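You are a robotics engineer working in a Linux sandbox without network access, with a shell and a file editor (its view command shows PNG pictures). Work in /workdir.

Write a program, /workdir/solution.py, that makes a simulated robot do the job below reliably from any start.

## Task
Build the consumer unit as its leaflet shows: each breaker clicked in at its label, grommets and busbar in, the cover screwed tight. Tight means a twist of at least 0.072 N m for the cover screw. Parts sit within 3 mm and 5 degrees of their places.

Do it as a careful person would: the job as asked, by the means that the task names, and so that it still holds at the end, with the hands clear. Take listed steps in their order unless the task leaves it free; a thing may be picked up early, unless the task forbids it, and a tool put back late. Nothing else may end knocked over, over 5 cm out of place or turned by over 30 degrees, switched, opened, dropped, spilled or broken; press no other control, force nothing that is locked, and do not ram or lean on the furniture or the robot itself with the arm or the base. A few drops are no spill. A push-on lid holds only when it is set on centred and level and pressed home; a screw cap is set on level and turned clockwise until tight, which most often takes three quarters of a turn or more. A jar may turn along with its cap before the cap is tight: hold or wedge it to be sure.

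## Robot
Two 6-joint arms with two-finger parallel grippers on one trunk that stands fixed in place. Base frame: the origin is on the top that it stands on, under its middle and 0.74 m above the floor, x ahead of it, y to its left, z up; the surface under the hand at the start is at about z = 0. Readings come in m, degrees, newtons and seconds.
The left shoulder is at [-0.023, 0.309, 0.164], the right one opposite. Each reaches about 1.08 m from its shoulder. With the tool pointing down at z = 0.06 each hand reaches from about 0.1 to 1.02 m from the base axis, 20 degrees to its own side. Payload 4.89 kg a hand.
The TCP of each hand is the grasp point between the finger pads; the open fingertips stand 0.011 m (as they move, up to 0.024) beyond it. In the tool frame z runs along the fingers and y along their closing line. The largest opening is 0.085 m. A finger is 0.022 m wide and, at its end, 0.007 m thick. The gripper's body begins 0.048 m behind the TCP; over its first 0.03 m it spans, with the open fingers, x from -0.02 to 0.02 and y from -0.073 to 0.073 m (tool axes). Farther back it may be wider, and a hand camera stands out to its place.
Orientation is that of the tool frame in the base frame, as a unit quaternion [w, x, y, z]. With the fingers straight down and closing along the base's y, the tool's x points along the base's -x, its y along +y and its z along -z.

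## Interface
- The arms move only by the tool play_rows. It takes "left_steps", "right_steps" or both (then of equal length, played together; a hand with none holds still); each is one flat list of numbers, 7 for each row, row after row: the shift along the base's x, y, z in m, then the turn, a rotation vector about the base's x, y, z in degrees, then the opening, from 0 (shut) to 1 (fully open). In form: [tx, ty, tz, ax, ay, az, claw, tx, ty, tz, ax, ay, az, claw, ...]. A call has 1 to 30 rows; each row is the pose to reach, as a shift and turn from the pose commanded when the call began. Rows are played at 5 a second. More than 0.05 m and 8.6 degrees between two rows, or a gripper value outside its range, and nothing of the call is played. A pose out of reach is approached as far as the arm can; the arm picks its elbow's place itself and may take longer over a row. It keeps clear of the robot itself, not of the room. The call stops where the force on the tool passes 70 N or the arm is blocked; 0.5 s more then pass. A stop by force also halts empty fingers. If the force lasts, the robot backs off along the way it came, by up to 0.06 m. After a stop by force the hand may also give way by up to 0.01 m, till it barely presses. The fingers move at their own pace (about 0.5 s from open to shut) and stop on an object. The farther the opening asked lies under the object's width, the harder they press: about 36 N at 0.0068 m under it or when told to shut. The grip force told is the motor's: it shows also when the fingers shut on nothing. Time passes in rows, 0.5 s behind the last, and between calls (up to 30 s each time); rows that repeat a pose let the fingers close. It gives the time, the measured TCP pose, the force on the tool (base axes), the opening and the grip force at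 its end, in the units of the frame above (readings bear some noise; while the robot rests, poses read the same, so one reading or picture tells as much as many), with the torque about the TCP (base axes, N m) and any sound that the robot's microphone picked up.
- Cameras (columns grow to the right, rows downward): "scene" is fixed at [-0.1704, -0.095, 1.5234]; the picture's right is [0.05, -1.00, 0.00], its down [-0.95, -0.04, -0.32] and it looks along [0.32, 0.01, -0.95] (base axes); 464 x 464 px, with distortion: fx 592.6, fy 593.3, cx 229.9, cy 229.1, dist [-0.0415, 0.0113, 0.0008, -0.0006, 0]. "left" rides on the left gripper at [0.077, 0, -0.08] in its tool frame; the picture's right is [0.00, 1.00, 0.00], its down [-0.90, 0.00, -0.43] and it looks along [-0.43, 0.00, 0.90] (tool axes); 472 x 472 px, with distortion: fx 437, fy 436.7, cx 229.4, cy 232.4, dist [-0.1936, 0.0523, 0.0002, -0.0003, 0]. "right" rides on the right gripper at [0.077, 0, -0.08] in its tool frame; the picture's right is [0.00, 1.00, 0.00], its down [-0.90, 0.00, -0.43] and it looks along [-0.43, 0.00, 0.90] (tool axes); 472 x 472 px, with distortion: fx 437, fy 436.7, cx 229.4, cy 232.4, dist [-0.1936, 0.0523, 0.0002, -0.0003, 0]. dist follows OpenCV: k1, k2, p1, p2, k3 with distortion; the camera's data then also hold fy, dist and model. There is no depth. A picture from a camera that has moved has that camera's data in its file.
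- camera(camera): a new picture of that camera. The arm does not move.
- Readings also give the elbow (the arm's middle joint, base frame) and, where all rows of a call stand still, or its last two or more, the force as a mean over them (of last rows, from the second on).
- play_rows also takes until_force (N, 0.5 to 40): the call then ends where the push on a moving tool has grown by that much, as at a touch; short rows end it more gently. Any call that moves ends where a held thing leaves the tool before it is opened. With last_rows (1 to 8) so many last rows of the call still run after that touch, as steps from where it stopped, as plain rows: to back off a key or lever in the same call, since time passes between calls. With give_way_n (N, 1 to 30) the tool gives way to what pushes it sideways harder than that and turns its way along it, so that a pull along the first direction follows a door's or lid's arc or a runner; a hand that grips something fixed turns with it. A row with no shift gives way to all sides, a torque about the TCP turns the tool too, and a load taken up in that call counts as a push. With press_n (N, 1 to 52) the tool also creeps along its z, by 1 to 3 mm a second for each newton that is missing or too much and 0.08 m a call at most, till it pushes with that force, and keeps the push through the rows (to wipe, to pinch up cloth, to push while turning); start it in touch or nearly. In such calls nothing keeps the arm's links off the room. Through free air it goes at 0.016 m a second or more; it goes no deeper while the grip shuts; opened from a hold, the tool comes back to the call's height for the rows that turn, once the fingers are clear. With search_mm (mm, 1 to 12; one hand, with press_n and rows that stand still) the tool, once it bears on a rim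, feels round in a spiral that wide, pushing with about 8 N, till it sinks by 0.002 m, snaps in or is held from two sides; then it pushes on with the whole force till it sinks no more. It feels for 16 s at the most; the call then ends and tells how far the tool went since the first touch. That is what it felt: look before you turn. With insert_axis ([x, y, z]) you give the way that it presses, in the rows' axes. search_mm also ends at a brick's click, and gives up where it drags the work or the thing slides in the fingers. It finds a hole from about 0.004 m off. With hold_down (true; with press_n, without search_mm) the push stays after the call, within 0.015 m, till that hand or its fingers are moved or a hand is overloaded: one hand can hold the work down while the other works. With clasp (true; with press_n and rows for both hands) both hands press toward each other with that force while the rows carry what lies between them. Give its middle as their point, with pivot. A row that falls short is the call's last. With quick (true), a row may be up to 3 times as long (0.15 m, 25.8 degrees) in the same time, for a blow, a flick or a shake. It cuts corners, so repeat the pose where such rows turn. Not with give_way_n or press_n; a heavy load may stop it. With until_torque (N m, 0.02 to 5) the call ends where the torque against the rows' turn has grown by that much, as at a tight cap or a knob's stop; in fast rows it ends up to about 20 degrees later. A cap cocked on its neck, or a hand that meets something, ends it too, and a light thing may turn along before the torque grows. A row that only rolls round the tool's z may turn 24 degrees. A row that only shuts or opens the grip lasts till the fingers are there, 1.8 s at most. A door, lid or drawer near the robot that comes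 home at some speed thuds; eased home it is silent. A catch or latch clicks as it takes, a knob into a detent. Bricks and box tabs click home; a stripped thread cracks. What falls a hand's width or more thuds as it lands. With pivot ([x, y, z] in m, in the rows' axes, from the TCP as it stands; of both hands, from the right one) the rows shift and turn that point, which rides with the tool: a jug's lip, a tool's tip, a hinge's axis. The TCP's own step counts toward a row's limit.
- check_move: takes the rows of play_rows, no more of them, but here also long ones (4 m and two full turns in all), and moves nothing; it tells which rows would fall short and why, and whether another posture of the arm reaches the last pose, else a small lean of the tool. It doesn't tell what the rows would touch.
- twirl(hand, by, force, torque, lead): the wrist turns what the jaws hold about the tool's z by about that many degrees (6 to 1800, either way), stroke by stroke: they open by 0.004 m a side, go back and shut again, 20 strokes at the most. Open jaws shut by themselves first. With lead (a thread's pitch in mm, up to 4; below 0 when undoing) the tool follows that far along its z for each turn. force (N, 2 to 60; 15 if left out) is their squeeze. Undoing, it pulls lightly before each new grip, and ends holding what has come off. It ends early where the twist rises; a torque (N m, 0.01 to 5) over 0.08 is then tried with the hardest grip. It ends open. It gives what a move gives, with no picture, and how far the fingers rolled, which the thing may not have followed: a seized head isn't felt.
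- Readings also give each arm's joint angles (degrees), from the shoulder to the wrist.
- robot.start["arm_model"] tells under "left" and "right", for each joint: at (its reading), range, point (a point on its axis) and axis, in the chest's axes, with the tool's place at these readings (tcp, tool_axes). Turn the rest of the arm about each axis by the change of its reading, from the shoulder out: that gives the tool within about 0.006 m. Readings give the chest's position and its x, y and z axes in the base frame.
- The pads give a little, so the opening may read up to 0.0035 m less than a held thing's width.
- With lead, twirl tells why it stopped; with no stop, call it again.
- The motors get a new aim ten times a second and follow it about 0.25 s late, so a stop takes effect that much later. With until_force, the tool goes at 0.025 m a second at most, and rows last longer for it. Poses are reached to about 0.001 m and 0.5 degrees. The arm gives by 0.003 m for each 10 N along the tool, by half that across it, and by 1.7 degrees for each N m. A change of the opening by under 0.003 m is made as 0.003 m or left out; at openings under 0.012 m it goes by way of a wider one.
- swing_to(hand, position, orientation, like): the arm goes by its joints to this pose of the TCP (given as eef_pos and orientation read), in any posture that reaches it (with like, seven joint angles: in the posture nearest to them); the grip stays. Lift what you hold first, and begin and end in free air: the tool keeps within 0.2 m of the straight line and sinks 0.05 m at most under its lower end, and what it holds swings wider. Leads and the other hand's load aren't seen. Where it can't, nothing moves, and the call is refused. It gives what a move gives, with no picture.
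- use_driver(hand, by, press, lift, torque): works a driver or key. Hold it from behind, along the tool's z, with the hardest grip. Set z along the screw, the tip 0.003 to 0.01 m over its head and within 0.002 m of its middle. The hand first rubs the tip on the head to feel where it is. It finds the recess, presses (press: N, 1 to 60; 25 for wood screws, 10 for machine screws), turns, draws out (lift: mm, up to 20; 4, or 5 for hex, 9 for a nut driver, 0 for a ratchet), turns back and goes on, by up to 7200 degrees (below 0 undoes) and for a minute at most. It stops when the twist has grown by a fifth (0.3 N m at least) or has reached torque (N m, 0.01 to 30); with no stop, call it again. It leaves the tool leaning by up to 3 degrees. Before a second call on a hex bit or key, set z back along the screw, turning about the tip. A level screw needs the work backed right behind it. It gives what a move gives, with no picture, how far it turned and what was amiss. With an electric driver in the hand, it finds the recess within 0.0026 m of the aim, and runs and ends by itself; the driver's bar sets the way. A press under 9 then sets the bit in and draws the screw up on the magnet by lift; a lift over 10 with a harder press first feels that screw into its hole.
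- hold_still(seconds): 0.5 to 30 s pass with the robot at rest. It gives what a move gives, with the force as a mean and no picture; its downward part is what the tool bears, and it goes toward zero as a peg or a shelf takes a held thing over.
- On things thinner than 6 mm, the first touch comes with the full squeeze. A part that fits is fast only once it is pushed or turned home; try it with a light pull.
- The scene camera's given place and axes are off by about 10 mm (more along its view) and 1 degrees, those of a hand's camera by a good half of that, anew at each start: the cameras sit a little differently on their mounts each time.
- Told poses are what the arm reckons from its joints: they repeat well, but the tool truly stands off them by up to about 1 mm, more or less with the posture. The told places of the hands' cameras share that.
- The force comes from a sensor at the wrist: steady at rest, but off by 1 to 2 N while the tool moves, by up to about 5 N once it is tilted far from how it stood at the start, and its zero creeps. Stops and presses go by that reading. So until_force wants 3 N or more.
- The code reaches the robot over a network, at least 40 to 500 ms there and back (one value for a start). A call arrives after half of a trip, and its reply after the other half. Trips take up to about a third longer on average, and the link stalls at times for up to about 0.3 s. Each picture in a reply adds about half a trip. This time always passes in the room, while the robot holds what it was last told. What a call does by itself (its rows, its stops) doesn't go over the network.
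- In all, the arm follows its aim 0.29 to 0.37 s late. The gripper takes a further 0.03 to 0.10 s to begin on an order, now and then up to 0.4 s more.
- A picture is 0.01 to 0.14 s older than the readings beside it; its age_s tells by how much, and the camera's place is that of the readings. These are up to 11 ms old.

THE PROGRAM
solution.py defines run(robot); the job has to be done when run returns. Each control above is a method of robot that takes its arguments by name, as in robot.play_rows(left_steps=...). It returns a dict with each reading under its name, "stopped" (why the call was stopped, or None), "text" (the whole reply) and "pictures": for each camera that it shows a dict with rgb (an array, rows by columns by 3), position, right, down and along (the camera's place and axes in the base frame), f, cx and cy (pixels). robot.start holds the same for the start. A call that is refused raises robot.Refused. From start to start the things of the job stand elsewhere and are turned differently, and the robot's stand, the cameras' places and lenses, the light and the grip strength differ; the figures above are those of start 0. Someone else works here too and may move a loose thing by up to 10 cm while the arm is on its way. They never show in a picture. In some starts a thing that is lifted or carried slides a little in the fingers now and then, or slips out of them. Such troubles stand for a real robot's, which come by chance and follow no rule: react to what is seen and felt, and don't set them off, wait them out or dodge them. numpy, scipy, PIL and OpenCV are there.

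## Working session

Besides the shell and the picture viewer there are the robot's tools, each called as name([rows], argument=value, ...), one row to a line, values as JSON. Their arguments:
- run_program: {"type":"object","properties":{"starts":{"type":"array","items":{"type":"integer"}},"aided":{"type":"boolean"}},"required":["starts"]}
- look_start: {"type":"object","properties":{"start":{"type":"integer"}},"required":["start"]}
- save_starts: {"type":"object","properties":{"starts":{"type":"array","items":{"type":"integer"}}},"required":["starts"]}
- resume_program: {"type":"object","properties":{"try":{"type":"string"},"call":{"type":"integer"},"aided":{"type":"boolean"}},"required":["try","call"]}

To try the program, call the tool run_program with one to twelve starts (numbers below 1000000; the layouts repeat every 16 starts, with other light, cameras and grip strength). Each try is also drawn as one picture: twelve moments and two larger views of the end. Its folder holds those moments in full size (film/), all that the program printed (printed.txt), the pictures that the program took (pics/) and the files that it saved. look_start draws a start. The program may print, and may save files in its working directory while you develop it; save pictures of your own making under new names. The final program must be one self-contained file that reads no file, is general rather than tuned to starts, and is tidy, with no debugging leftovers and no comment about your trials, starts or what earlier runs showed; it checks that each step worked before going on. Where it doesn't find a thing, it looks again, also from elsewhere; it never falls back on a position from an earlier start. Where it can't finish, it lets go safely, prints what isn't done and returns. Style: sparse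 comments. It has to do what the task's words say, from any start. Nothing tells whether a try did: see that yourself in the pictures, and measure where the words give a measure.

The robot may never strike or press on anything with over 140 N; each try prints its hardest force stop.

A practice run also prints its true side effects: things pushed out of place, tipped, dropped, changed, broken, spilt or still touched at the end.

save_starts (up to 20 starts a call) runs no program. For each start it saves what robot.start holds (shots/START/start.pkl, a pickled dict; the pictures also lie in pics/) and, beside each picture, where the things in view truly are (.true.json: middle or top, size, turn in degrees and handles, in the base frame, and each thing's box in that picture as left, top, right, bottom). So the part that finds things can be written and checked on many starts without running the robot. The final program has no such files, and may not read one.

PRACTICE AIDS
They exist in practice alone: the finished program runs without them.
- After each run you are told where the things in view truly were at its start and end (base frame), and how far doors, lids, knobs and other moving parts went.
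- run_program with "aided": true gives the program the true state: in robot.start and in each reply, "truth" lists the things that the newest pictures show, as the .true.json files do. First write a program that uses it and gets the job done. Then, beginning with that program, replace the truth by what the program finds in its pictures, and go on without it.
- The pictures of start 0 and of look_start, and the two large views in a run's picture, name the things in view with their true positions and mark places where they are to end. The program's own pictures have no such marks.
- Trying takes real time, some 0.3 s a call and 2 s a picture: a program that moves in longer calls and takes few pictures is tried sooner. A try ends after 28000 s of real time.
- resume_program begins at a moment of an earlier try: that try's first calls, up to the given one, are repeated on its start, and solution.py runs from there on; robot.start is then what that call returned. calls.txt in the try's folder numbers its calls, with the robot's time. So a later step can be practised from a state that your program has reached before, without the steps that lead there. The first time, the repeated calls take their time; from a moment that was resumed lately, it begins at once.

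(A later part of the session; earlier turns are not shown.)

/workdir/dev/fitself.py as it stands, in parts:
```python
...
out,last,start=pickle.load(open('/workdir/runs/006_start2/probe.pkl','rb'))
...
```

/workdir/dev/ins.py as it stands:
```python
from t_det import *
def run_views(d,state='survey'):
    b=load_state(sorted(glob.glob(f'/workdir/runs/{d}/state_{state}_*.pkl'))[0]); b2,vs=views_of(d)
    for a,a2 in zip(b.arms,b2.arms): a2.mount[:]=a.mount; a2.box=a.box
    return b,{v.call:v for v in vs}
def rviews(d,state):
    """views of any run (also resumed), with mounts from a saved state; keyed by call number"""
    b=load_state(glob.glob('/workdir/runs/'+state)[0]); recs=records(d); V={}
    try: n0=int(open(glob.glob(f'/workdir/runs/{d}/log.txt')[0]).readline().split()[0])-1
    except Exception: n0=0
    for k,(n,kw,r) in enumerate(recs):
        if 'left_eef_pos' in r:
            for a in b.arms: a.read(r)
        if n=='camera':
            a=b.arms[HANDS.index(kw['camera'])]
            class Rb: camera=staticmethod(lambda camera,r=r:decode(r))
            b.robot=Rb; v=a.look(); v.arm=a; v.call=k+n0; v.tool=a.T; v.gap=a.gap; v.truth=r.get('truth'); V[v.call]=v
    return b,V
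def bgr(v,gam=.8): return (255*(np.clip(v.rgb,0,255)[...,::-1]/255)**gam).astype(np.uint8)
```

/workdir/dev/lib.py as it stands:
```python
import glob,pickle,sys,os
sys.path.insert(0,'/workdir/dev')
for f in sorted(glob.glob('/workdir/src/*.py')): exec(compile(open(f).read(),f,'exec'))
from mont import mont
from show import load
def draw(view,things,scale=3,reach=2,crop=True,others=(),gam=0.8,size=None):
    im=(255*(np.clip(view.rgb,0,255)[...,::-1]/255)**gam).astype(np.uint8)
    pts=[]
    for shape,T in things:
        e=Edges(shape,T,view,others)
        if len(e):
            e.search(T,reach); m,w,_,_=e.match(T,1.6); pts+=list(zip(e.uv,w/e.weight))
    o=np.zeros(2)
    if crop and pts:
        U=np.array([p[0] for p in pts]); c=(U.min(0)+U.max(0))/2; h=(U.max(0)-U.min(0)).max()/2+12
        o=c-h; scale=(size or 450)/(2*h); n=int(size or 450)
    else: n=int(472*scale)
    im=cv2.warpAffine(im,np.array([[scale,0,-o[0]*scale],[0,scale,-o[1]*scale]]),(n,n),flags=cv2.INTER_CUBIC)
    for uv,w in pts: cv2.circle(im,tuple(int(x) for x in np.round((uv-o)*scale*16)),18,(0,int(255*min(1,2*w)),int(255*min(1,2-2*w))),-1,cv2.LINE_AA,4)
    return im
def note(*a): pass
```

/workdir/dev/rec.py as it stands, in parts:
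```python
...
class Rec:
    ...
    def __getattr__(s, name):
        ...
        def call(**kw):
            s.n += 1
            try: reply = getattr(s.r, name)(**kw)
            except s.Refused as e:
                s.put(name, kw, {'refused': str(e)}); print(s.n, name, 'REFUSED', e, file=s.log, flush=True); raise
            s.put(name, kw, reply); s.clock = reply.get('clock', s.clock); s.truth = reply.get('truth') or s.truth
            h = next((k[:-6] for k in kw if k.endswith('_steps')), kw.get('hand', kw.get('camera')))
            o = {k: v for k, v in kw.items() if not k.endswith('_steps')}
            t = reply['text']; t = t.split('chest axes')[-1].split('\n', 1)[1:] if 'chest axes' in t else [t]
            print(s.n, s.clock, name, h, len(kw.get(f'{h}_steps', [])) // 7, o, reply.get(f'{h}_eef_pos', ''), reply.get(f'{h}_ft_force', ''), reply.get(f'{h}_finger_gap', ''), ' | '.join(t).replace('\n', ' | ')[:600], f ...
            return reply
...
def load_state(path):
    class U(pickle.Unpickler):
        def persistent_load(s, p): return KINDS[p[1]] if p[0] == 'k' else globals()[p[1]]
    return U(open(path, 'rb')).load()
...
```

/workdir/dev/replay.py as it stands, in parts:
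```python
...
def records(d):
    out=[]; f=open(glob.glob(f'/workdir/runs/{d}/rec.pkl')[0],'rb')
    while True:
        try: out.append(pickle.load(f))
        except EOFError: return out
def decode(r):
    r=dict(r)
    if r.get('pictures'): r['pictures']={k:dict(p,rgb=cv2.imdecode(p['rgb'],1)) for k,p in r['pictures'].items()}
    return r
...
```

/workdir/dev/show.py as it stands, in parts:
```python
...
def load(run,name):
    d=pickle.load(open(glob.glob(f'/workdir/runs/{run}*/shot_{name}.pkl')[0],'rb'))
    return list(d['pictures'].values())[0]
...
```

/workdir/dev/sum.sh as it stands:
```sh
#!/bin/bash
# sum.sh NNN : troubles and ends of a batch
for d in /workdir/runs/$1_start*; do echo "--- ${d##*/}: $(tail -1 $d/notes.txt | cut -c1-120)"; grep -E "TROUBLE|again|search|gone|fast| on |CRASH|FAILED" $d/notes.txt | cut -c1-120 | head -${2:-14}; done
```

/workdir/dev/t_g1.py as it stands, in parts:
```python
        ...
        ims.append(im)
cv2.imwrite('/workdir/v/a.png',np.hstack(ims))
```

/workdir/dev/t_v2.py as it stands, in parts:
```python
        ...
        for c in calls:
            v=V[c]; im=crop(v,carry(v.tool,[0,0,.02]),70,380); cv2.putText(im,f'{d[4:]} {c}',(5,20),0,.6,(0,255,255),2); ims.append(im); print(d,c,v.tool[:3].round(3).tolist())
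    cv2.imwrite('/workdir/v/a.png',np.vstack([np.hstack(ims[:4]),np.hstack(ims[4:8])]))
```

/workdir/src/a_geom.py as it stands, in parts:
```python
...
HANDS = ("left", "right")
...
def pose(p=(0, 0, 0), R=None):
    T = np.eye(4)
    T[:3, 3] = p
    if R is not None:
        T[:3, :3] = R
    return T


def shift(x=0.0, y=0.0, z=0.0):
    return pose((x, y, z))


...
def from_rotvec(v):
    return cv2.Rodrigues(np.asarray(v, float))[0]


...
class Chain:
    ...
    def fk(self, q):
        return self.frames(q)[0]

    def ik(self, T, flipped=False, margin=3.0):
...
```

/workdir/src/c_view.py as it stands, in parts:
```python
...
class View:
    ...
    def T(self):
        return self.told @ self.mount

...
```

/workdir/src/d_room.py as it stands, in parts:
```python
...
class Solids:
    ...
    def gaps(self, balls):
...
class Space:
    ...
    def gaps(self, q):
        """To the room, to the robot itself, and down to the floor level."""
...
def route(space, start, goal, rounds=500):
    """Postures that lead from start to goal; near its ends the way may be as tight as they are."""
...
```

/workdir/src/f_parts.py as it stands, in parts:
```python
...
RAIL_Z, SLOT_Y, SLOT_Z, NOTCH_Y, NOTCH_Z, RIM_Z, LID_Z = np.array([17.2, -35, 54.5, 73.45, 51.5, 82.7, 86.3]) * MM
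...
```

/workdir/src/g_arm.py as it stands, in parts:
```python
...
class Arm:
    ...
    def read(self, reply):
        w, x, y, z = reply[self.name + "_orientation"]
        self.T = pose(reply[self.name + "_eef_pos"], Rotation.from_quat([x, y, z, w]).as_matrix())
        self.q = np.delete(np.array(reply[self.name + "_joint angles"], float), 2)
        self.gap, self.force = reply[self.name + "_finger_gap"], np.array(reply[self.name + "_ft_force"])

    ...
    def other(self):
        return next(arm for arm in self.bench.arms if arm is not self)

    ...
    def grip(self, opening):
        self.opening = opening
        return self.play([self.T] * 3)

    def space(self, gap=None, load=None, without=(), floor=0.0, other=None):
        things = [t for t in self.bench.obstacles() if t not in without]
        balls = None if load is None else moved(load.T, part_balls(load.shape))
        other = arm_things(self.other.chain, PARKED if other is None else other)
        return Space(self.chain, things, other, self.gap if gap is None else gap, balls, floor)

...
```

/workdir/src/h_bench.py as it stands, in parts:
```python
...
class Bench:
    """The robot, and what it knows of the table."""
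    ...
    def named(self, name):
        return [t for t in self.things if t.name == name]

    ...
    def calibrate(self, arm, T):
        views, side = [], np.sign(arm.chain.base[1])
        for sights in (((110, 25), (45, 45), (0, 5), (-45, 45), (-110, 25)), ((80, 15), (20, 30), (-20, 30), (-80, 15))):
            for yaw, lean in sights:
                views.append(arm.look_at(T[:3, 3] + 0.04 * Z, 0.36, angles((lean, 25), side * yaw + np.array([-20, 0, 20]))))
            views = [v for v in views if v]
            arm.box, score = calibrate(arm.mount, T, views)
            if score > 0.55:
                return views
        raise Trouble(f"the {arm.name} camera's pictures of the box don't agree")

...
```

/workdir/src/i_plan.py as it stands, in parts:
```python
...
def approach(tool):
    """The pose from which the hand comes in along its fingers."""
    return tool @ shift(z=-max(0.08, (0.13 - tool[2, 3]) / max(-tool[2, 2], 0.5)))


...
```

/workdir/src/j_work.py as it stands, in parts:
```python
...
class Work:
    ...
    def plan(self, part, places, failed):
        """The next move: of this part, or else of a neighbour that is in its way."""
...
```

```bash
cd /workdir; sed -i 's/TROUBLE|again|search|gone|fast/TROUBLE|again|search|gone. .*,.*,|fast/' dev/sum.sh; cat > dev/n.sh <<'EOF'
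#!/bin/bash
# n.sh run from to
awk -v a=$2 -v b=$3 '$1>=a && $1<=b' /workdir/runs/$1/notes.txt | grep -v -E "firm| box |gone. [a-z ]*.0.$| gap " | cut -c1-${4:-110}
EOF
chmod +x dev/n.sh; for s in 3 6 7; do echo "-- $s"; dev/n.sh 023_start$s 104 165; done; echo -- 9;  dev/n.sh 023_start9 140 190
```

```text
-- 3
106 seated 0.73 106.8 [0.48, 0.13, -0.19] 1.23
106 == 4 main switch 245 334
106 plan main switch right False 1.22 0.86
109 locate main switch 0.7 [-1.45, 0.59, -0.54] 0.11
112 locate main switch 0.16 [-0.32, 0.74, -0.07] 0.43
112 TROUBLE the main switch has moved
120 search 3 [] [0.26, -0.35, 0.02] [1.0, 0.0, -0.01]
120 plan main switch right False 1.23 0.87
122 locate main switch 0.73 [0.77, 0.13, -0.2] 0.16
124 TROUBLE something is in the way of the main switch
131 search 3 [] [0.26, -0.35, 0.02] [1.0, 0.0, -0.0]
131 plan main switch right False 1.24 0.87
133 locate main switch 0.72 [0.16, 0.0, 0.05] 0.13
135 TROUBLE something is in the way of the main switch
142 search 3 [] [0.26, -0.35, 0.02] [1.0, 0.0, -0.0]
142 plan main switch right False 1.24 0.87
144 locate main switch 0.74 [-0.25, 0.04, -0.09] 0.0932
146 TROUBLE something is in the way of the main switch
153 search 3 [] [0.26, -0.35, 0.02] [1.0, 0.0, -0.0]
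153 plan main switch right False 1.23 0.87
155 locate main switch 0.72 [-0.04, 0.15, -0.4] 0.0715
157 TROUBLE something is in the way of the main switch
164 search 3 [] [0.26, -0.35, 0.02] [1.0, 0.0, -0.0]
164 plan main switch right False 1.23 0.87
-- 6
105 locate grommet 0.66 [0.18, 0.2, 0.06] 0.0736
105 down [-0.43, -0.37, -0.16] 0.53
109 in hand 0.78 [-0.32, -0.7, -0.01] [0.04, -0.81, -0.14]
111 touch [-0.1, 0.3, 26.9] [0.0, 0.9, 0.0]
113 search [-0.96, 0.89, 0.74] [1.2, -0.2, 1.1]
115 press [-0.76, 0.19, -0.16] [0.0, -1.3, 5.7] 
118 seated 0.63 102.4 [0.01, 0.09, 0.5] 0.51
118 == 4 main switch 313 358
118 plan main switch right False -0.44 1.0
123 locate main switch 0.68 [0.03, -0.68, -0.84] 0.22
126 locate main switch 0.5 [-0.26, 0.1, 0.81] 1.51
126 TROUBLE the main switch has moved
133 search 3 [] [0.51, -0.41, 0.02] [1.0, 0.0, -0.01]
133 plan main switch right False -0.26 1.0
135 locate main switch 0.74 [0.42, -0.48, -0.79] 0.24
138 locate main switch 0.48 [0.19, -0.1, 0.52] 1.23
138 TROUBLE the main switch has moved
145 search 3 [] [0.51, -0.41, 0.02] [1.0, 0.0, -0.01]
145 plan main switch right False -0.19 1.0
147 locate main switch 0.77 [0.44, -0.34, -0.92] 0.24
150 locate main switch 0.5 [-0.21, -0.22, 0.87] 1.17
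150 TROUBLE the main switch has moved
157 search 3 [] [0.51, -0.41, 0.02] [1.0, 0.0, -0.01]
157 plan main switch right False -0.23 1.0
159 locate main switch 0.74 [0.46, -0.25, -0.87] 0.27
162 locate main switch 0.46 [-0.2, -0.54, 0.65] 1.32
162 TROUBLE the main switch has moved
-- 7
104 press [-0.07, -1.71, -1.09] [-1.3, 1.2, 5.5] 
107 seated 0.75 79.2 [0.85, 0.21, -0.4] 1.28
107 == 4 main switch 266 353
107 plan main switch right False -0.34 1.0
110 locate main switch 0.67 [-1.4, -0.24, -0.66] 0.3
113 locate main switch 0.58 [-0.15, -0.04, 0.24] 0.17
113 down [-0.81, -0.38, -0.39] 0.36
117 in hand 0.71 [-0.25, -0.94, -0.76] [0.16, -0.74, -0.2]
119 set [0.13, 0.2, 1.31]
121 plan main switch right False -0.15 0.87
123 locate main switch 0.63 [0.21, 0.59, -0.14] 0.33
126 locate main switch 0.64 [-0.19, -0.59, 0.32] 0.22
126 down [-0.11, 0.78, 0.08] 0.28
128 TROUBLE stopped in row 7 (right hand): the held thing left the tool; the commanded pose is now the
129 again the main switch slipped from the fingers
136 search 3 [] [0.49, -0.46, 0.02] [-1.0, 0.0, -0.0]
136 plan main switch right False 1.44 1.0
139 locate main switch 0.7 [0.61, 0.46, 0.31] 0.37
142 locate main switch 0.61 [-0.51, 0.28, -0.59] 0.77
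142 down [0.7, -0.02, 0.6] 0.73
147 in hand 0.63 [-0.4, -0.21, 1.0] [-0.19, -0.66, 0.16]
149 set [0.3, 0.52, -0.49]
151 plan main switch right False -0.15 0.87
153 locate main switch 0.72 [0.11, 1.18, -0.32] 0.15
156 locate main switch 0.65 [-0.07, 0.15, -0.49] 0.13
156 down [0.16, 0.46, 0.43] 0.42
158 TROUBLE there is no free way for the right arm
160 in hand 0.66 [-0.13, -0.23, 0.5] [-0.02, -0.14, 0.37]
162 set [-0.14, -0.03, -0.81]
164 plan main switch right False -0.15 0.87
-- 9
143 locate earth leakage breaker 0.68 [-0.09, 0.28, -0.93] 0.34
146 locate earth leakage breaker 0.0 [0.0, 0.0, 0.0] 0.0
146 TROUBLE the earth leakage breaker has moved
153 search 3 [] [0.16, -0.14, 0.02] [1.0, 0.0, -0.0]
153 plan earth leakage breaker left False 0.47 0.86
155 locate earth leakage breaker 0.7 [0.31, -0.23, -0.55] 0.26
157 TROUBLE something is in the way of the earth leakage breaker
164 search 3 [] [0.09, -0.17, 0.02] [1.0, 0.0, -0.0]
164 plan earth leakage breaker left False -0.65 1.0
166 locate earth leakage breaker 0.75 [-0.04, 0.41, -0.38] 0.0697
169 locate earth leakage breaker 0.65 [0.42, 0.25, 0.37] 0.0447
169 down [-0.47, -0.06, 0.03] 0.24
174 in hand 0.7 [-1.15, 1.28, -1.13] [0.0, -0.96, -0.16]
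176 set [-0.34, -0.14, 0.63]
178 plan earth leakage breaker right False -0.32 0.87
182 locate earth leakage breaker 0.69 [-1.33, -0.4, 0.12] 0.26
185 locate earth leakage breaker 0.68 [0.23, 0.15, -0.16] 0.23
185 down [-0.64, 0.36, -0.02] 0.33
190 in hand 0.77 [-0.91, -1.16, -0.01] [-0.18, 0.06, -0.03]
```

```bash
cd /workdir/dev; cat > pv.py <<'EOF'
# pv.py run:call,call ... : raw pictures
from ins import *
ims=[]
for a in sys.argv[1:]:
    d,cs=a.split(':'); recs=records(d)
    try: n0=int(open(f'/workdir/runs/{d}/log.txt').readline().split()[0])-1
    except Exception: n0=0
    for c in map(int,cs.split(',')):
        n,kw,r=recs[c-n0]; p=list(decode(r)['pictures'].values())[0]; im=cv2.resize((255*(np.asarray(p['rgb'])[...,::-1]/255)**.8).astype(np.uint8),(400,400),interpolation=cv2.INTER_AREA)
        cv2.putText(im,f'{d[4:]} {c}',(5,20),0,.6,(0,255,255),2); ims.append(im)
while len(ims)>4 and len(ims)%4: ims.append(0*ims[0])
cv2.imwrite('/workdir/v/a.png',np.vstack([np.hstack(ims[i:i+4]) for i in range(0,len(ims),4)]))
EOF
python3 pv.py 023_start3:109,112,122 023_start6:123,126 023_start9:143,146,155; grep -E "^(110|111|123|124) " ../runs/023_start3/log.txt | cut -c1-330; grep -E "^(144|145|156|157) " ../runs/023_start9/log.txt | cut -c1-330;  grep -E "^(127|128|129|157|158) " ../runs/023_start7/log.txt | cut -c1-330
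```

```text
110 259.0 play_rows right 4 {} [0.2271, -0.4178, 0.0889] [0.2, 0.1, 1.5] 0.062 
111 262.5 play_rows right 13 {'until_force': 6} [0.1994, -0.4284, 0.0367] [0.0, 0.2, 1.4] 0.062 
123 291.9 play_rows right 4 {} [0.2574, -0.3342, 0.0882] [0.2, 0.6, 1.7] 0.062 
124 294.8 play_rows right 14 {'until_force': 6} [0.2397, -0.341, 0.0569] [-0.3, 0.8, 2.8] 0.062 stopped in row 11 (right hand): the force on the tool changed by as much as was asked; the commanded pose now lies on the row's line, as far along as the tool got
144 354.9 play_rows left 4 {} [0.1454, -0.2004, 0.0884] [0.6, 0.4, 1.0] 0.0629 
145 358.6 play_rows left 14 {'until_force': 6} [0.1522, -0.1713, 0.037] [0.8, 0.4, 3.0] 0.0632 
156 382.7 play_rows left 4 {} [0.1447, -0.1994, 0.0887] [0.1, 0.4, 1.0] 0.062 
157 385.6 play_rows left 14 {'until_force': 6} [0.1499, -0.1828, 0.0562] [0.3, 0.4, 1.4] 0.062 stopped in row 11 (left hand): the force on the tool changed by as much as was asked; the commanded pose now lies on the row's line, as far along as the tool got
127 319.7 play_rows right 3 {} [0.4649, -0.4438, 0.0372] [-0.3, -0.6, 0.8] 0.0448 
128 322.0 play_rows right 7 {} [0.4647, -0.4439, 0.1501] [0.9, -0.7, -0.1] 0.008 stopped in row 7 (right hand): the held thing left the tool; the commanded pose is now the measured one
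129 323.3 play_rows right 1 {} [0.4648, -0.4439, 0.1499] [0.4, -0.5, -0.2] 0.0 
157 398.5 play_rows right 3 {} [0.4658, -0.4433, 0.0373] [0.5, 0.0, 0.7] 0.0448 
158 400.9 play_rows right 7 {} [0.4654, -0.4436, 0.1506] [0.6, -0.2, -1.7] 0.0448 
```

View /workdir/v/a.png

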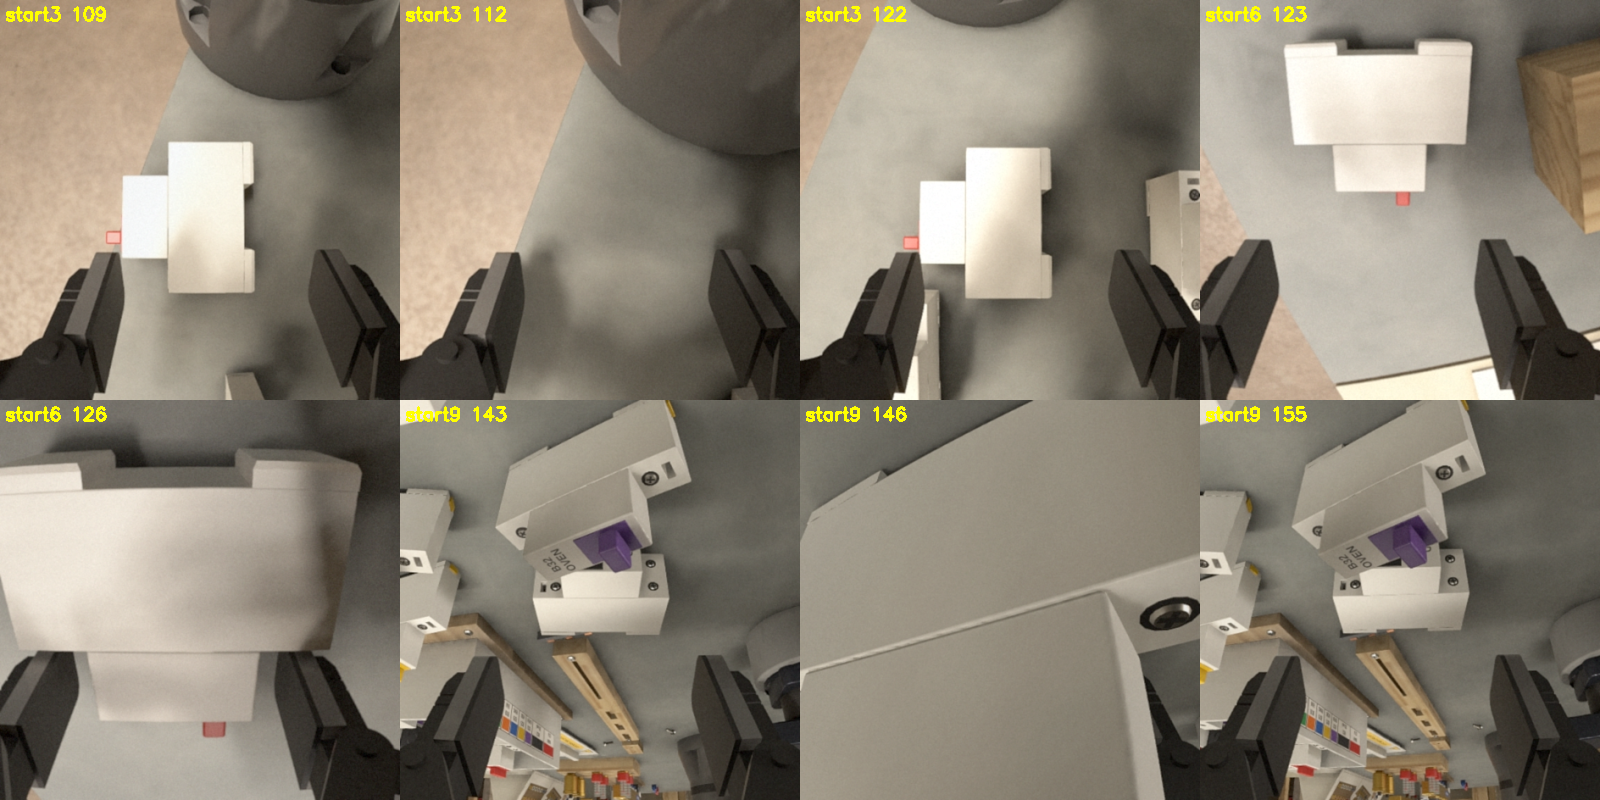

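```bash
cd /workdir; sed -n '/^def hand_balls/,$p' src/d_room.py; dev/n.sh 023_start7 164 250 | grep -v "locate\|down" | head -20; dev/n.sh 023_start4 105 122
```

```text
def hand_balls(gap):
    """Balls that fill the gripper in the tool frame; the bulky ones have some room to spare."""
    tip, g = tip_reach(gap) / MM, gap / 2 / MM
    balls = [(0, 0, -105, 42), (0, 0, -140, 45), (83, 0, -92, 23), (58, 0, -103, 12),
             (-43, 0, -81, 21), (-43, 0, -99, 21), (0, 0, -67, 22)]
    for s in (-1, 1):
        balls += [(x, s * (g + 3.6), tip - z, 3.6) for x in (-7.4, 0, 7.4) for z in (3.6, 11, 18, 26, 34)]
        balls += [(x, s * (g + y), tip, 0) for x in (-11, 11) for y in (0, 7.2)]
        balls += [(0, s * (g + 7), tip - z, 7.5) for z in (13, 22, 31)]
        balls += [(x, s * (g + y), tip - z, 10) for x in (-10, 10) for y, z in ((8, 49), (20, 48))]
        balls += [(0, s * 24, -72, 23), (0, s * 56, -68, 18), (0, s * (36 + 0.6 * g), tip - 66, 17)]
    return np.array(balls) * MM


@functools.lru_cache(64)
def part_balls(shape):
    """Small balls along the edges of a carried part."""
    P = shape.outline(shape.centre + X)[0]
    _, first = np.unique(np.round(P / 0.008), axis=0, return_index=True)
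    P = np.r_[P[first], shape.corners] if not shape.round[shape.solid].any() else P[::2]
    return np.c_[P, np.zeros(len(P))]


def overlaps(thing, others):
    balls = moved(thing.T, np.r_[part_balls(thing.shape), [[*thing.shape.centre, 0]]])
    return bool(others) and Solids(others).gaps(balls).min() < -0.003


def finger_shape(gap):
    tip, g = tip_reach(gap) / MM, gap / 2 / MM
    pieces = []
    for s in (-1, 1):
        pieces += [box("black", 11.8, (s * (g - 0.7), s * (g + 8.5)), (tip - 39, tip + 0.8)),
                   box("black", 9, (s * g, s * (g + 15)), (tip - 39, tip - 3)),
                   box("black", 20, (s * (g - 2), s * (g + 32)), (-70, tip - 34))]
    return Shape(pieces, 1000)


def tube(r, length):
    return Shape([rod("grey", 0, 0, r, (0, length))], 1000)


FLANGE = tube(76, 30)
FOOT = Shape([rod("grey", 0, 0, 76, (0, 95), solid=False), rod("grey", 0, 0, 77, (37, 95)), rod("grey", 0, 0, 62, (37, 232))], 1000)
HOUSING, UPPER_TUBE, ELBOW, FORE_TUBE = tube(63, 150), tube(52, 425), tube(60, 270), tube(44, 392)
WRIST_TUBE, KNUCKLE = tube(42, 250), tube(42, 160)
GRIPPER = Shape([rod("grey", 0, 0, 42, (-300, -78)), box("grey", 21, 74, (-90, 25)),
                 box("grey", (-57, 102), 20, (-112, -70))], 1000)
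MAST = [Thing("mast", Shape([rod("grey", 0, 0, 48, (0, 80)), box("grey", (-100, 68), 28, (80, 104))], 1000), pose()),
        Thing("mast", tube(18, 1100), pose((0, 0, 0.1), ry(-14)))]
SELF_MARGIN = 0.016


def arm_things(chain, q):
    """The links, from the base to the hand."""
    T, side, shoulder, elbow, wrist, out = chain.frames(q)
    across = aiming(side, Z)
    links = [(FOOT, pose(chain.base)), (HOUSING, pose(shoulder + 0.062 * side, across)),
             (UPPER_TUBE, pose(shoulder + 0.138 * side, aiming(elbow - shoulder, side))),
             (FORE_TUBE, pose(elbow + 0.007 * side, aiming(wrist - elbow, side))),
             (ELBOW, pose(elbow - 0.058 * side, across)), (WRIST_TUBE, pose(wrist - 0.06 * side, across)),
             (KNUCKLE, pose(wrist + SIDE * side - 0.055 * out, aiming(out, side))), (GRIPPER, T)]
    return [Thing("arm", shape, place) for shape, place in links]


def arm_balls(chain, q):
    """The tool pose, and balls along the upper arm, the forearm and the wrist."""
    T, side, shoulder, elbow, wrist, out = chain.frames(q)
    knuckle, top = wrist + SIDE * side, T[:3, 3] - HAND * T[:3, 2]

    def row(a, b, n, r):
        return np.c_[a + np.linspace(0, 1, n)[:, None] * (b - a), np.full(n, r)]

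    heel = shoulder - 0.03 * unit(elbow - shoulder)
    upper = [row(shoulder + 0.1 * side, shoulder + 0.175 * side, 3, 0.066), row(heel + 0.138 * side, elbow + 0.138 * side, 9, 0.062),
             row(elbow - 0.02 * side, elbow + 0.17 * side, 4, 0.07)]
    fore = row(elbow, wrist, 9, 0.052)
    joints = [row(wrist - 0.025 * side, knuckle, 5, 0.05), row(knuckle - 0.025 * out, top, 4, 0.05),
              row(top - 0.025 * T[:3, 2], top + 0.07 * T[:3, 2], 4, 0.05)]
    return T, np.concatenate(upper), fore, np.concatenate(joints)


class Space:
    """Tells how clear of the room and of the robot a posture of one arm is."""

    def __init__(self, chain, things, other_arm, gap, load=None, floor=0.0):
        self.chain, self.floor = chain, floor
        self.room, self.robot = Solids(things), Solids(other_arm + MAST)
        self.hand = hand_balls(gap) if load is None else np.r_[hand_balls(gap), load]

    def of_hand(self, T):
        return self.room.gaps(moved(T, self.hand)).min()

    def gaps(self, q):
        """To the room, to the robot itself, and down to the floor level."""
        T, upper, fore, wrist = arm_balls(self.chain, q)
        hand, own = moved(T, self.hand), arm_things(self.chain, q)
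        balls = np.r_[hand, wrist, fore, upper]
        bulk = np.where(balls[:, 3] > 0.015, 0.007, 0)
        n, m = len(hand) + len(wrist), len(balls) - len(upper)
        robot = min((self.robot.gaps(balls) + bulk).min(), (Solids(own[:3]).gaps(balls[:n]) + bulk[:n]).min(),
                    Solids(own[3:4]).gaps(hand).min() + 0.007)
        return np.array([self.room.gaps(balls).min(), robot - SELF_MARGIN,
                         (balls[:m, 2] - balls[:m, 3]).min() - self.floor])


LEVERS = np.radians([0.6, 0.6, 0.5, 0.3, 0.27, 0.12])
WAY_MARGINS = np.array([0.018, 0.008, 0.0])


def effort(a, b):
    """Roughly how far the hand goes between two postures."""
    return np.linalg.norm((a - b) * LEVERS, axis=-1)


def route(space, start, goal, rounds=500):
    """Postures that lead from start to goal; near its ends the way may be as tight as they are."""
    ends = [(q, np.minimum(space.gaps(q) - 0.001, WAY_MARGINS)) for q in (start, goal)]

    def fits(q):
        need = np.min([WAY_MARGINS] + [gaps for end, gaps in ends if effort(q, end) < 0.15], 0)
        return (space.gaps(q) >= need).all()

    def free(a, b):
        n = math.ceil(effort(a, b) / 0.02)
        return all(fits(a + (b - a) * k / n) for k in sorted(range(1, n + 1), key=lambda k: -(k & -k)))

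    def shorten(way):
        if len(way) < 3:
            return way
        far = next(k for k in range(len(way) - 1, 0, -1) if k == 1 or free(way[0], way[k]))
        return way[:1] + shorten(way[far:])

    if free(start, goal):
        return [start, goal]
    for rise in (0.04, 0.1, 0.2):
        way = [start, *(space.chain.ik(shift(z=rise) @ space.chain.fk(q)) for q in (start, goal)), goal]
        if all(q is not None for q in way) and all(free(a, b) for a, b in zip(way, way[1:])):
            return shorten(way)
    rng, trees = np.random.default_rng(1), [[[start]], [[goal]]]
    for k in range(rounds):
        aim = start + rng.random(6) * (goal - start) + rng.normal(size=6) * (15 + k / 8) * [1, 0.6, 0.8, 0.8, 0.6, 1.5]
        aim = np.clip(aim, space.chain.limits[:, 0] + 5, space.chain.limits[:, 1] - 5)
        aim[4] = np.clip(aim[4], 8, 165)
        for side, longest in ((k % 2, 0.25), (1 - k % 2, np.inf)):
            branch = min(trees[side], key=lambda way: effort(way[-1], aim))
            aim = branch[-1] + (aim - branch[-1]) * min(1, longest / max(effort(branch[-1], aim), 1e-9))
            if not free(branch[-1], aim):
                break
            trees[side].append(branch + [aim])
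        else:
            return shorten(trees[0][-1] + trees[1][-1][-2::-1])
    return None
164 plan main switch right False -0.15 0.87
171 TROUBLE there is no free way for the right arm
173 in hand 0.65 [0.11, -0.5, 0.74] [0.05, -0.26, 0.47]
175 set [-0.64, 0.39, -0.36]
177 plan main switch right False -0.15 0.87
184 TROUBLE there is no free way for the right arm
186 in hand 0.65 [-0.07, -0.08, 0.52] [0.11, -0.22, 0.05]
188 set [-0.13, 0.48, -0.38]
190 plan main switch right False -0.15 0.87
197 TROUBLE there is no free way for the right arm
199 in hand 0.64 [0.57, -0.45, 0.86] [0.15, -0.45, -0.41]
201 set [0.11, 0.31, -0.37]
203 plan main switch right False -0.15 0.87
210 TROUBLE there is no free way for the right arm
212 in hand 0.63 [-0.18, -0.32, 1.22] [-0.02, -0.73, 0.35]
214 set [0.09, 0.12, -0.25]
216 plan main switch right False -0.15 0.87
223 TROUBLE there is no free way for the right arm
225 in hand 0.66 [0.06, -0.01, 0.64] [0.06, -0.27, 0.33]
227 set [0.18, 0.34, -0.34]
105 in hand 0.58 [0.19, 0.22, 0.05] [-0.05, -0.21, 0.21]
107 touch [-0.1, -0.2, 25.7] [-0.5, -0.9, -0.3]
109 press [-0.03, -0.15, -0.34] [-1.5, -0.8, 3.9] 
112 seated 0.73 102.8 [0.04, 0.24, -0.16] 1.06
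112 == 4 main switch 266 352
112 plan main switch right False 0.1 0.87
112 TROUBLE there is no free way for the right arm
112 plan main switch right False 0.7 0.87
112 TROUBLE there is no free way for the right arm
112 plan main switch right False -0.83 1.0
115 locate main switch 0.72 [0.09, -1.09, -0.19] 0.49
118 locate main switch 0.64 [0.25, -0.18, 0.18] 0.29
118 down [0.3, 0.09, 0.02] 0.45
120 TROUBLE the main switch slipped from the fingers
```

```bash
cd /workdir/dev; sed -n '/^class Chain/,$p' ../src/a_geom.py; cat > t_r1.py <<'EOF'
from ins import *
np.set_printoptions(suppress=True,precision=3,linewidth=150)
b=load_state(glob.glob('/workdir/runs/023_start4/state_03*')[0]); p=b.named('main switch')[0]; W=Work(b); failed=[]
for k in range(2):
    th,m=W.plan(p,[shift(-.072,0,RAIL_Z)],failed); failed.append((m.arm,m.grip)); a=m.arm
    q=a.chain.ik(approach(p.T@m.grip.T)); sp=a.space(m.grip.opening,floor=b.floor)
    print(a.q,q,sp.gaps(a.q),sp.gaps(q)); t=time.time(); print(route(sp,a.q,q),time.time()-t)
    for u in np.linspace(0,1,11): print(sp.gaps(a.q+(q-a.q)*u))
    for r in (.02,.04,.1,.2):
        qq=a.chain.ik(shift(z=r)@a.chain.fk(q)); print(r,qq,qq is not None and sp.gaps(qq))
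EOF
python3 t_r1.py
```

```text
class Chain:
    """Kinematics of one arm; the right one is the left one mirrored."""

    def __init__(self, model, chest):
        self.base = (np.array(model["point"][0]) + chest) * [1, 1, 0]
        self.mirror = np.diag([1.0, np.sign(self.base[1]), 1.0])
        self.limits = np.delete(np.array(model["range"]), 2, 0)

    def frames(self, q):
        R1 = rz(-q[0])
        side = -R1[:, 1]
        shoulder = SHOULDER_Z * Z
        elbow = shoulder + UPPER * R1 @ ry(q[1])[:, 2]
        wrist = elbow + FORE * R1 @ ry(q[1] + q[2])[:, 2]
        Rw = R1 @ ry(q[1] + q[2] - q[3])
        R = Rw @ rx(q[4] - 90) @ rz(q[5]) @ DOWN
        tcp = wrist + SIDE * side + WRIST * Rw[:, 0] + HAND * R[:, 2]
        M = self.mirror
        T = pose(M @ tcp + self.base, M @ R @ M)
        return T, M @ side, M @ shoulder + self.base, M @ elbow + self.base, M @ wrist + self.base, M @ Rw[:, 0]

    def fk(self, q):
        return self.frames(q)[0]

    def ik(self, T, flipped=False, margin=3.0):
        M = self.mirror
        R = M @ T[:3, :3] @ M
        w = M @ (T[:3, 3] - self.base) - HAND * R[:, 2]
        r = math.hypot(w[0], w[1])
        if r < SIDE + 0.004:
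            return None
        q1 = wrap(-heading(w) - math.degrees(math.asin(SIDE / r)))
        Q = rz(q1) @ R @ DOWN
        lean = -math.degrees(math.asin(min(1, max(-1, Q[1, 2]))))
        pitch, roll = math.degrees(math.atan2(Q[0, 2], Q[2, 2])), math.degrees(math.atan2(Q[1, 0], Q[1, 1]))
        if flipped:
            lean, pitch, roll = 180 - lean, pitch + 180, roll + 180
        v = rz(q1) @ w - WRIST * ry(pitch)[:, 0] - SHOULDER_Z * Z
        cos = (v[0] ** 2 + v[2] ** 2 - UPPER ** 2 - FORE ** 2) / (2 * UPPER * FORE)
        if abs(cos) >= 1:
            return None
        bend = math.acos(cos)
        q2 = math.degrees(math.atan2(v[0], v[2]) - math.atan2(FORE * math.sin(bend), UPPER + FORE * cos))
        q3 = math.degrees(bend)
        q = np.array([q1, wrap(q2), q3, wrap(q2 + q3 - pitch - 103) + 103, wrap(lean + 90), wrap(roll)])
        if (q < self.limits[:, 0] + margin).any() or (q > self.limits[:, 1] - margin).any():
            return None
        return q
[ 27.6   4.6 112.4 117.5  89.8 117.7] [-66.489 -19.263 137.184  93.157  72.665  32.053] [0.059 0.109 0.05 ] [0.005 0.086 0.008]
None 2.9184279441833496
[0.059 0.109 0.05 ]
[0.059 0.11  0.044]
[0.01  0.111 0.039]
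[-0.023  0.113  0.033]
[-0.006  0.114  0.028]
[0.015 0.115 0.023]
[0.03  0.116 0.019]
[0.005 0.117 0.016]
[0.007 0.118 0.013]
[0.01  0.108 0.01 ]
[0.005 0.086 0.008]
0.02 [-66.489 -20.963 134.927  89.2    72.665  32.053] [0.005 0.085 0.028]
0.04 [-66.489 -22.366 132.569  85.439  72.665  32.053] [0.006 0.084 0.048]
0.1 [-66.489 -25.059 124.951  75.128  72.665  32.053] [0.006 0.093 0.108]
0.2 [-66.489 -25.7   110.622  60.158  72.665  32.053] [0.006 0.113 0.208]
[ 27.6   4.6 112.4 117.5  89.8 117.7] [-66.489 -19.263 137.184  93.157  72.665  32.053] [0.059 0.109 0.048] [0.005 0.088 0.007]
None 3.063438653945923
[0.059 0.109 0.048]
[0.059 0.11  0.043]
[0.01  0.111 0.037]
[-0.023  0.113  0.032]
[-0.007  0.114  0.027]
[0.015 0.115 0.022]
[0.03  0.116 0.018]
[0.005 0.117 0.015]
[0.007 0.118 0.012]
[0.01  0.11  0.009]
[0.005 0.088 0.007]
0.02 [-66.489 -20.963 134.927  89.2    72.665  32.053] [0.005 0.087 0.027]
0.04 [-66.489 -22.366 132.569  85.439  72.665  32.053] [0.006 0.085 0.047]
0.1 [-66.489 -25.059 124.951  75.128  72.665  32.053] [0.006 0.094 0.107]
0.2 [-66.489 -25.7   110.622  60.158  72.665  32.053] [0.006 0.113 0.207]
```

```bash
cd /workdir; dev/n.sh 023_start2 205 262; echo ---5; dev/n.sh 023_start5 243 272 140; dev/n.sh 023_start5 334 400; grep -E "^(356|357|358|397) " runs/023_start5/log.txt | cut -c1-400
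```

```text
205 locate hob breaker 0.75 [-0.36, -0.06, -0.34] 0.31
208 locate hob breaker 0.67 [0.04, 0.11, -0.1] 0.23
208 down [0.48, -0.05, -0.03] 0.37
210 TROUBLE the hob breaker slipped from the fingers
217 search 3 ['hob breaker'] [0.38, -0.21, 0.14] [-0.01, 0.0, 1.0]
223 search 6 ['hob breaker'] [0.38, -0.21, 0.14] [-0.01, 0.0, 1.0]
253 search 14 [] [0.34, -0.18, 0.01] [1.0, -0.0, 0.01]
253 plan hob breaker left False 2.18 1.0
256 locate hob breaker 0.45 [-0.1, 1.3, 0.1] 1.12
256 TROUBLE the hob breaker has moved
---5
243 touch [-0.4, 0.16, 1.18] [-0.2, -0.9, 1.5]
245 press [0.1, 0.06, -0.12] [-0.6, -2.6, 4.1] snap
248 seated 0.67 220.8 [-0.18, -0.05, 0.0] 0.49
248 == 8 socket breaker 534 500
248 plan socket breaker right True 0.48 1.0
251 locate socket breaker 0.75 [-1.07, -0.41, 0.12] 0.15
254 locate socket breaker 0.68 [-0.79, 0.1, -0.02] 0.36
254 down [0.59, -0.62, 0.01] 0.26
258 in hand 0.66 [-0.2, 0.79, 0.07] [-0.08, 0.19, 0.15]
259 touch [0.8, -2.2, 21.0] [0.5, -0.9, 1.9]
261 in hand 0.67 [-0.09, -0.3, -0.1] [0.03, 0.09, 0.01]
262 touch [0.0, -2.0, 20.7] [1.1, -1.3, 1.4]
264 in hand 0.66 [0.45, -0.02, 0.26] [0.02, 0.0, -0.0]
265 touch [0.0, -1.7, 20.9] [0.5, -1.2, -0.3]
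267 in hand 0.67 [-0.03, 0.13, 0.06] [-0.13, 0.02, -0.06]
268 touch [0.6, -1.8, 20.9] [1.1, -1.3, 1.7]
269 TROUBLE the socket breaker won't go in
272 in hand 0.66 [-0.59, 0.19, 0.2] [0.04, -0.3, -0.18]
336 locate blanking piece 0.8 [-0.11, 0.27, -0.3] 0.2
336 down [0.61, -0.1, 0.42] 0.44
340 in hand 0.71 [-0.44, -1.51, 0.22] [-0.41, 0.2, -0.2]
343 touch [0.4, -0.7, 60.5] [-0.1, 0.3, 0.7]
345 search [-0.2, 1.8, 60.5] [0.2, 0.0, 1.1]
347 in hand 0.72 [-0.15, 0.47, -0.05] [-0.03, 0.1, -0.06]
351 touch [0.22, -0.04, 1.18] [0.2, 0.2, 0.5]
353 press [-0.08, -0.44, 0.08] [0.5, 0.1, 2.8] snap
356 seated 0.68 74.6 [-0.05, -0.11, 0.28] 0.24
356 == 12 busbar 761 625
356 plan busbar right True 0.76 1.0
357 TROUBLE the left hand fell short
357 plan busbar right True 0.76 1.0
358 TROUBLE the left hand fell short
358 plan busbar right True 0.76 1.0
359 TROUBLE the left hand fell short
359 plan busbar right True 0.76 1.0
360 TROUBLE the left hand fell short
360 plan busbar left True 0.82 1.0
362 locate busbar 0.65 [-1.17, 0.48, 0.14] 0.21
365 locate busbar 0.69 [-0.26, -0.07, -0.02] 0.25
365 down [0.62, -0.11, 0.32] 0.17
370 in hand 0.67 [-2.32, -0.22, 0.02] [-0.12, -1.58, 0.15]
372 touch [-0.2, -0.46, -0.11] [0.4, -0.2, 0.1]
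374 press [0.0, -0.46, -0.91] [0.3, -0.2, 3.0] 
377 seated 0.71 150.8 [0.3, 0.04, -0.32] 0.88
377 == 13 cover 802 647
377 plan cover left True 1.05 1.0
380 locate cover 0.74 [-0.42, 0.51, 0.02] 0.072
383 locate cover 0.73 [-0.33, -0.05, 0.15] 0.25
383 down [0.86, -0.02, -0.65] 0.46
388 in hand 0.55 [-0.55, -1.73, 0.18] [0.04, -1.27, 0.23]
390 touch [0.5, -0.51, 1.46] [-0.3, -0.8, -1.6]
392 press [-0.2, -0.31, -0.34] [0.9, -3.7, -1.5] 
395 seated 0.73 208.0 [-0.46, -0.0, 0.1] 0.14
395 == 14 screw 1 839 666
397 == FAILED screw 1 the left hand fell short
356 760.7 camera left 0 {'camera': 'left'}    taken
357 765.9 play_rows left 29 {} [-0.0396, 0.0472, 0.6027] [0.7, -0.3, 0.0] 0.0623 
358 767.0 play_rows left 7 {} [-0.0395, 0.0468, 0.6026] [0.5, -0.3, 0.0] 0.0623 
397 845.4 play_rows left 5 {} [0.1787, 0.2771, 0.1389] [0.5, -0.6, 0.0] 0.0847 
```

```bash
cd /workdir/dev; python3 pv.py 023_start2:208,213,215,217 023_start5:341,346,349,352
```

```text
Traceback (most recent call last):
  File "/workdir/dev/pv.py", line 9, in <module>
    n,kw,r=recs[c-n0]; p=list(decode(r)['pictures'].values())[0]; im=cv2.resize((255*(np.asarray(p['rgb'])[...,::-1]/255)**.8).astype(np.uint8),(400,400),interpolation=cv2.INTER_AREA)
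                         ~~~~~~~~~~~~~~~~~~~~~~~~~~~~~~~~~~~~^^^
IndexError: list index out of range
```

```bash
cd /workdir/dev; cat > t_r2.py <<'EOF'
from ins import *
np.set_printoptions(suppress=True,precision=3,linewidth=170)
d=sys.argv[1]; recs=records(d); b=Bench(type('R',(),{'start':decode(recs[0][2])}))
for c in map(int,sys.argv[2:]):
    n,kw,r=recs[c]; h=next((k[:-6] for k in kw if k.endswith('_steps')),None)
    if h:
        a=b.arms[HANDS.index(h)]; a.read(recs[max(k for k in range(c) if 'left_eef_pos' in recs[k][2])][2]); T0=a.T
        rows=np.array(kw[h+'_steps']).reshape(-1,7); print(c,h,'from',a.q)
        for row in rows[::max(1,len(rows)//8)]:
            T=pose(T0[:3,3]+row[:3],from_rotvec(np.radians(row[3:6]))@T0[:3,:3]); print('    ',T[:3,3],a.chain.ik(T,margin=-20))
        a.read(r); print('   to',a.q,a.T[:3,3],'other',a.other.q, r['text'].split('chest axes')[1].split('\n')[1:])
print(a.chain.limits.T)
EOF
python3 t_r2.py 023_start5 357 396 397
```

```text
357 left from [ 47.4  16.9  97.4 114.6  89.9 -42.5]
     [ 0.357 -0.101  0.201] [ 47.4    15.546  93.949 109.795  89.9   -42.5  ]
     [ 0.355 -0.1    0.268] [ 47.4    12.906  87.222 100.428  89.9   -42.5  ]
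     [ 0.268 -0.118  0.348] [ 55.372   9.175  80.017  89.446  89.915 -36.059]
     [ 0.177 -0.11   0.424] [ 63.223   5.501  72.921  78.631  89.93  -29.715]
     [ 0.088 -0.075  0.496] [ 71.03    1.847  65.864  67.876  89.945 -23.407]
     [ 0.009 -0.014  0.561] [ 78.852  -1.814  58.795  57.101  89.96  -17.087]
     [-0.054  0.07   0.617] [ 86.727  -5.5    51.677  46.253  89.975 -10.725]
     [-0.095  0.173  0.662] [94.67  -9.217 44.498 35.311 89.99  -4.307]
     [-0.106  0.249  0.684] [100.    -11.712  39.681  27.969  90.      0.   ]
     [-0.106  0.249  0.584] [100. -25.  70.  45.  90.   0.]
   to [ 84.5  -4.5  53.5  48.8  89.8 -12.3] [-0.04   0.047  0.603] other [-42.  -37.4 111.   73.8  90.1 -42.1] []
396 left from [ 39.1   9.5 102.5 111.6  91.4 -50.6]
     [0.387 0.001 0.199] [ 38.214   7.219 104.299 110.945  91.658 -43.998]
     [0.374 0.033 0.208] [ 36.441   2.657 107.899 109.634  92.175 -30.791]
     [0.36  0.063 0.213] [ 34.668  -1.907 111.499 108.322  92.692 -17.581]
     [0.344 0.092 0.217] [ 32.895  -6.472 115.1   107.011  93.21   -4.368]
     [0.327 0.12  0.217] [ 31.121 -11.038 118.703 105.699  93.727   8.85 ]
     [0.309 0.147 0.216] [ 29.347 -15.606 122.306 104.386  94.245  22.071]
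     [0.29  0.171 0.211] [ 27.572 -20.175 125.91  103.074  94.762  35.296]
     [0.271 0.194 0.204] [ 25.796 -24.745 129.516 101.76   95.28   48.526]
     [0.251 0.215 0.195] [ 24.02  -29.317 133.123 100.447  95.798  61.759]
     [0.232 0.234 0.183] [ 22.243 -33.891 136.731  99.133  96.316  74.998]
     [0.212 0.251 0.169] [ 20.466 -38.466 140.34   97.818  96.835  88.241]
   to [ 19.4 -40.6 142.1  97.   96.8  95.2] [0.203 0.258 0.161] other [-42.  -37.4 111.   73.8  90.1 -42.1] []
397 left from [ 19.4 -40.6 142.1  97.   96.8  95.2]
     [0.194 0.266 0.153] [ 18.688 -43.042 143.951  96.503  97.353 101.489]
     [0.185 0.273 0.145] [ 17.798 -45.332 145.757  95.845  97.613 108.114]
     [0.176 0.279 0.136] [ 16.909 -47.621 147.563  95.188  97.872 114.741]
     [0.168 0.285 0.126] [ 16.019 -49.911 149.369  94.53   98.131 121.37 ]
     [0.168 0.285 0.126] [ 16.019 -49.911 149.369  94.53   98.131 121.37 ]
   to [ 17.6 -46.7 146.9  95.5  98.  113. ] [0.179 0.277 0.139] other [-42.  -37.4 111.   73.8  90.1 -42.1] []
[[-170.  -95.    2.  -66. -170. -175.]
 [ 170.  112.  164.  273.  170.  175.]]
```

```bash
cd /workdir/dev; cat > t_r3.py <<'EOF'
from ins import *
np.set_printoptions(suppress=True,precision=3,linewidth=170)
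for s in range(16):
    st=pickle.load(open(f'/workdir/shots/{s}/start.pkl','rb')); print(s,np.round(st['pictures']['scene']['position'],3),st['chest position'],np.round(st['arm_model']['left']['point'][0],3))
b=load_state(glob.glob('/workdir/runs/023_start5/state_11*')[0]); a=b.arms[0]
for q,o in (([84.5,-4.5,53.5,48.8,89.8,-12.3],[-42.,-37.4,111.,73.8,90.1,-42.1]),([17.6,-46.7,146.9,95.5,98.,113.],[-42.,-37.4,111.,73.8,90.1,-42.1]),([16,-49.9,149.4,94.5,98.1,121.4],[-42.,-37.4,111.,73.8,90.1,-42.1])):
    print(a.space(.07,other=np.array(o)).gaps(np.array(q)))
EOF
python3 t_r3.py; cat fitself.py | head -30
```

```text
0 [-0.17  -0.095  1.523] [0.0001, -0.0, 0.164] [0.06 0.42 0.  ]
1 [0.101 0.852 0.505] [0.0, 0.0002, 0.1642] [0.06 0.42 0.  ]
2 [-0.08   0.071  1.06 ] [0.0, 0.0001, 0.164] [0.06 0.42 0.  ]
3 [-0.006 -0.198  1.11 ] [0.0002, -0.0, 0.164] [0.06 0.42 0.  ]
4 [-0.395 -0.965  0.93 ] [-0.0001, 0.0001, 0.1641] [0.06 0.42 0.  ]
5 [-0.001 -0.102  1.167] [0.0, -0.0001, 0.1639] [0.06 0.42 0.  ]
6 [0.016 0.844 0.699] [0.0, 0.0, 0.164] [0.06 0.42 0.  ]
7 [0.064 0.774 0.755] [-0.0001, -0.0001, 0.1638] [0.06 0.42 0.  ]
8 [0.115 0.787 0.631] [0.0001, 0.0, 0.1637] [0.06 0.42 0.  ]
9 [0.061 0.895 0.508] [-0.0001, -0.0001, 0.164] [0.06 0.42 0.  ]
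10 [-0.12  -0.036  1.085] [-0.0, -0.0001, 0.1639] [0.06 0.42 0.  ]
11 [0.006 0.828 0.722] [0.0001, 0.0001, 0.1639] [0.06 0.42 0.  ]
12 [-0.034  0.77   0.675] [0.0001, -0.0, 0.1641] [0.06 0.42 0.  ]
13 [0.045 0.838 0.561] [-0.0, 0.0001, 0.1639] [0.06 0.42 0.  ]
14 [-0.199 -0.374  1.274] [-0.0001, 0.0001, 0.1642] [0.06 0.42 0.  ]
15 [-0.236 -0.378  0.919] [-0.0, -0.0, 0.164] [0.06 0.42 0.  ]
[0.059 0.013 0.536]
[0.068 0.016 0.12 ]
[0.069 0.002 0.108]
from lib import *
import re,collections,time
out,last,start=pickle.load(open('/workdir/runs/006_start2/probe.pkl','rb'))
ch={h:Chain(start['arm_model'][h],np.array(start['chest position'])) for h in HANDS}
qr=np.delete(last['right_joint angles'],2)
sp=Space(ch['left'],[Thing('x',BLOCK,shift(5))],arm_things(ch['right'],qr),0.085)
res=collections.defaultdict(list); t0=time.time(); n=0; free=[]
for k,(Ts,t) in enumerate(out):
    m=re.search(r'\(row (\d+): (.*?); short by ([\d.]+) m and ([\d.]+)',t)
    if not m:
        q=ch['left'].ik(Ts[-1],margin=0)
        if q is not None: free.append(round(sp.of_arm(q)*1000))
        continue
    if 'meet' not in m[2]: continue
    i=int(m[1])-1
    if i<3: continue
    d,a=apart(Ts[i-1],Ts[i]); f=1-float(m[3])/d
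    q=ch['left'].ik(blend(Ts[i-1],Ts[i],f),margin=0)
    if q is None: continue
    res['other' if k>=360 else 'mast' if k>=260 else 'self'].append(round(sp.of_arm(q)*1000)); n+=1
print((time.time()-t0)/n)
for k in res: print(k,np.percentile(res[k],[0,5,25,50,75,90,95,100]))
print(sorted(free)[:20])
```

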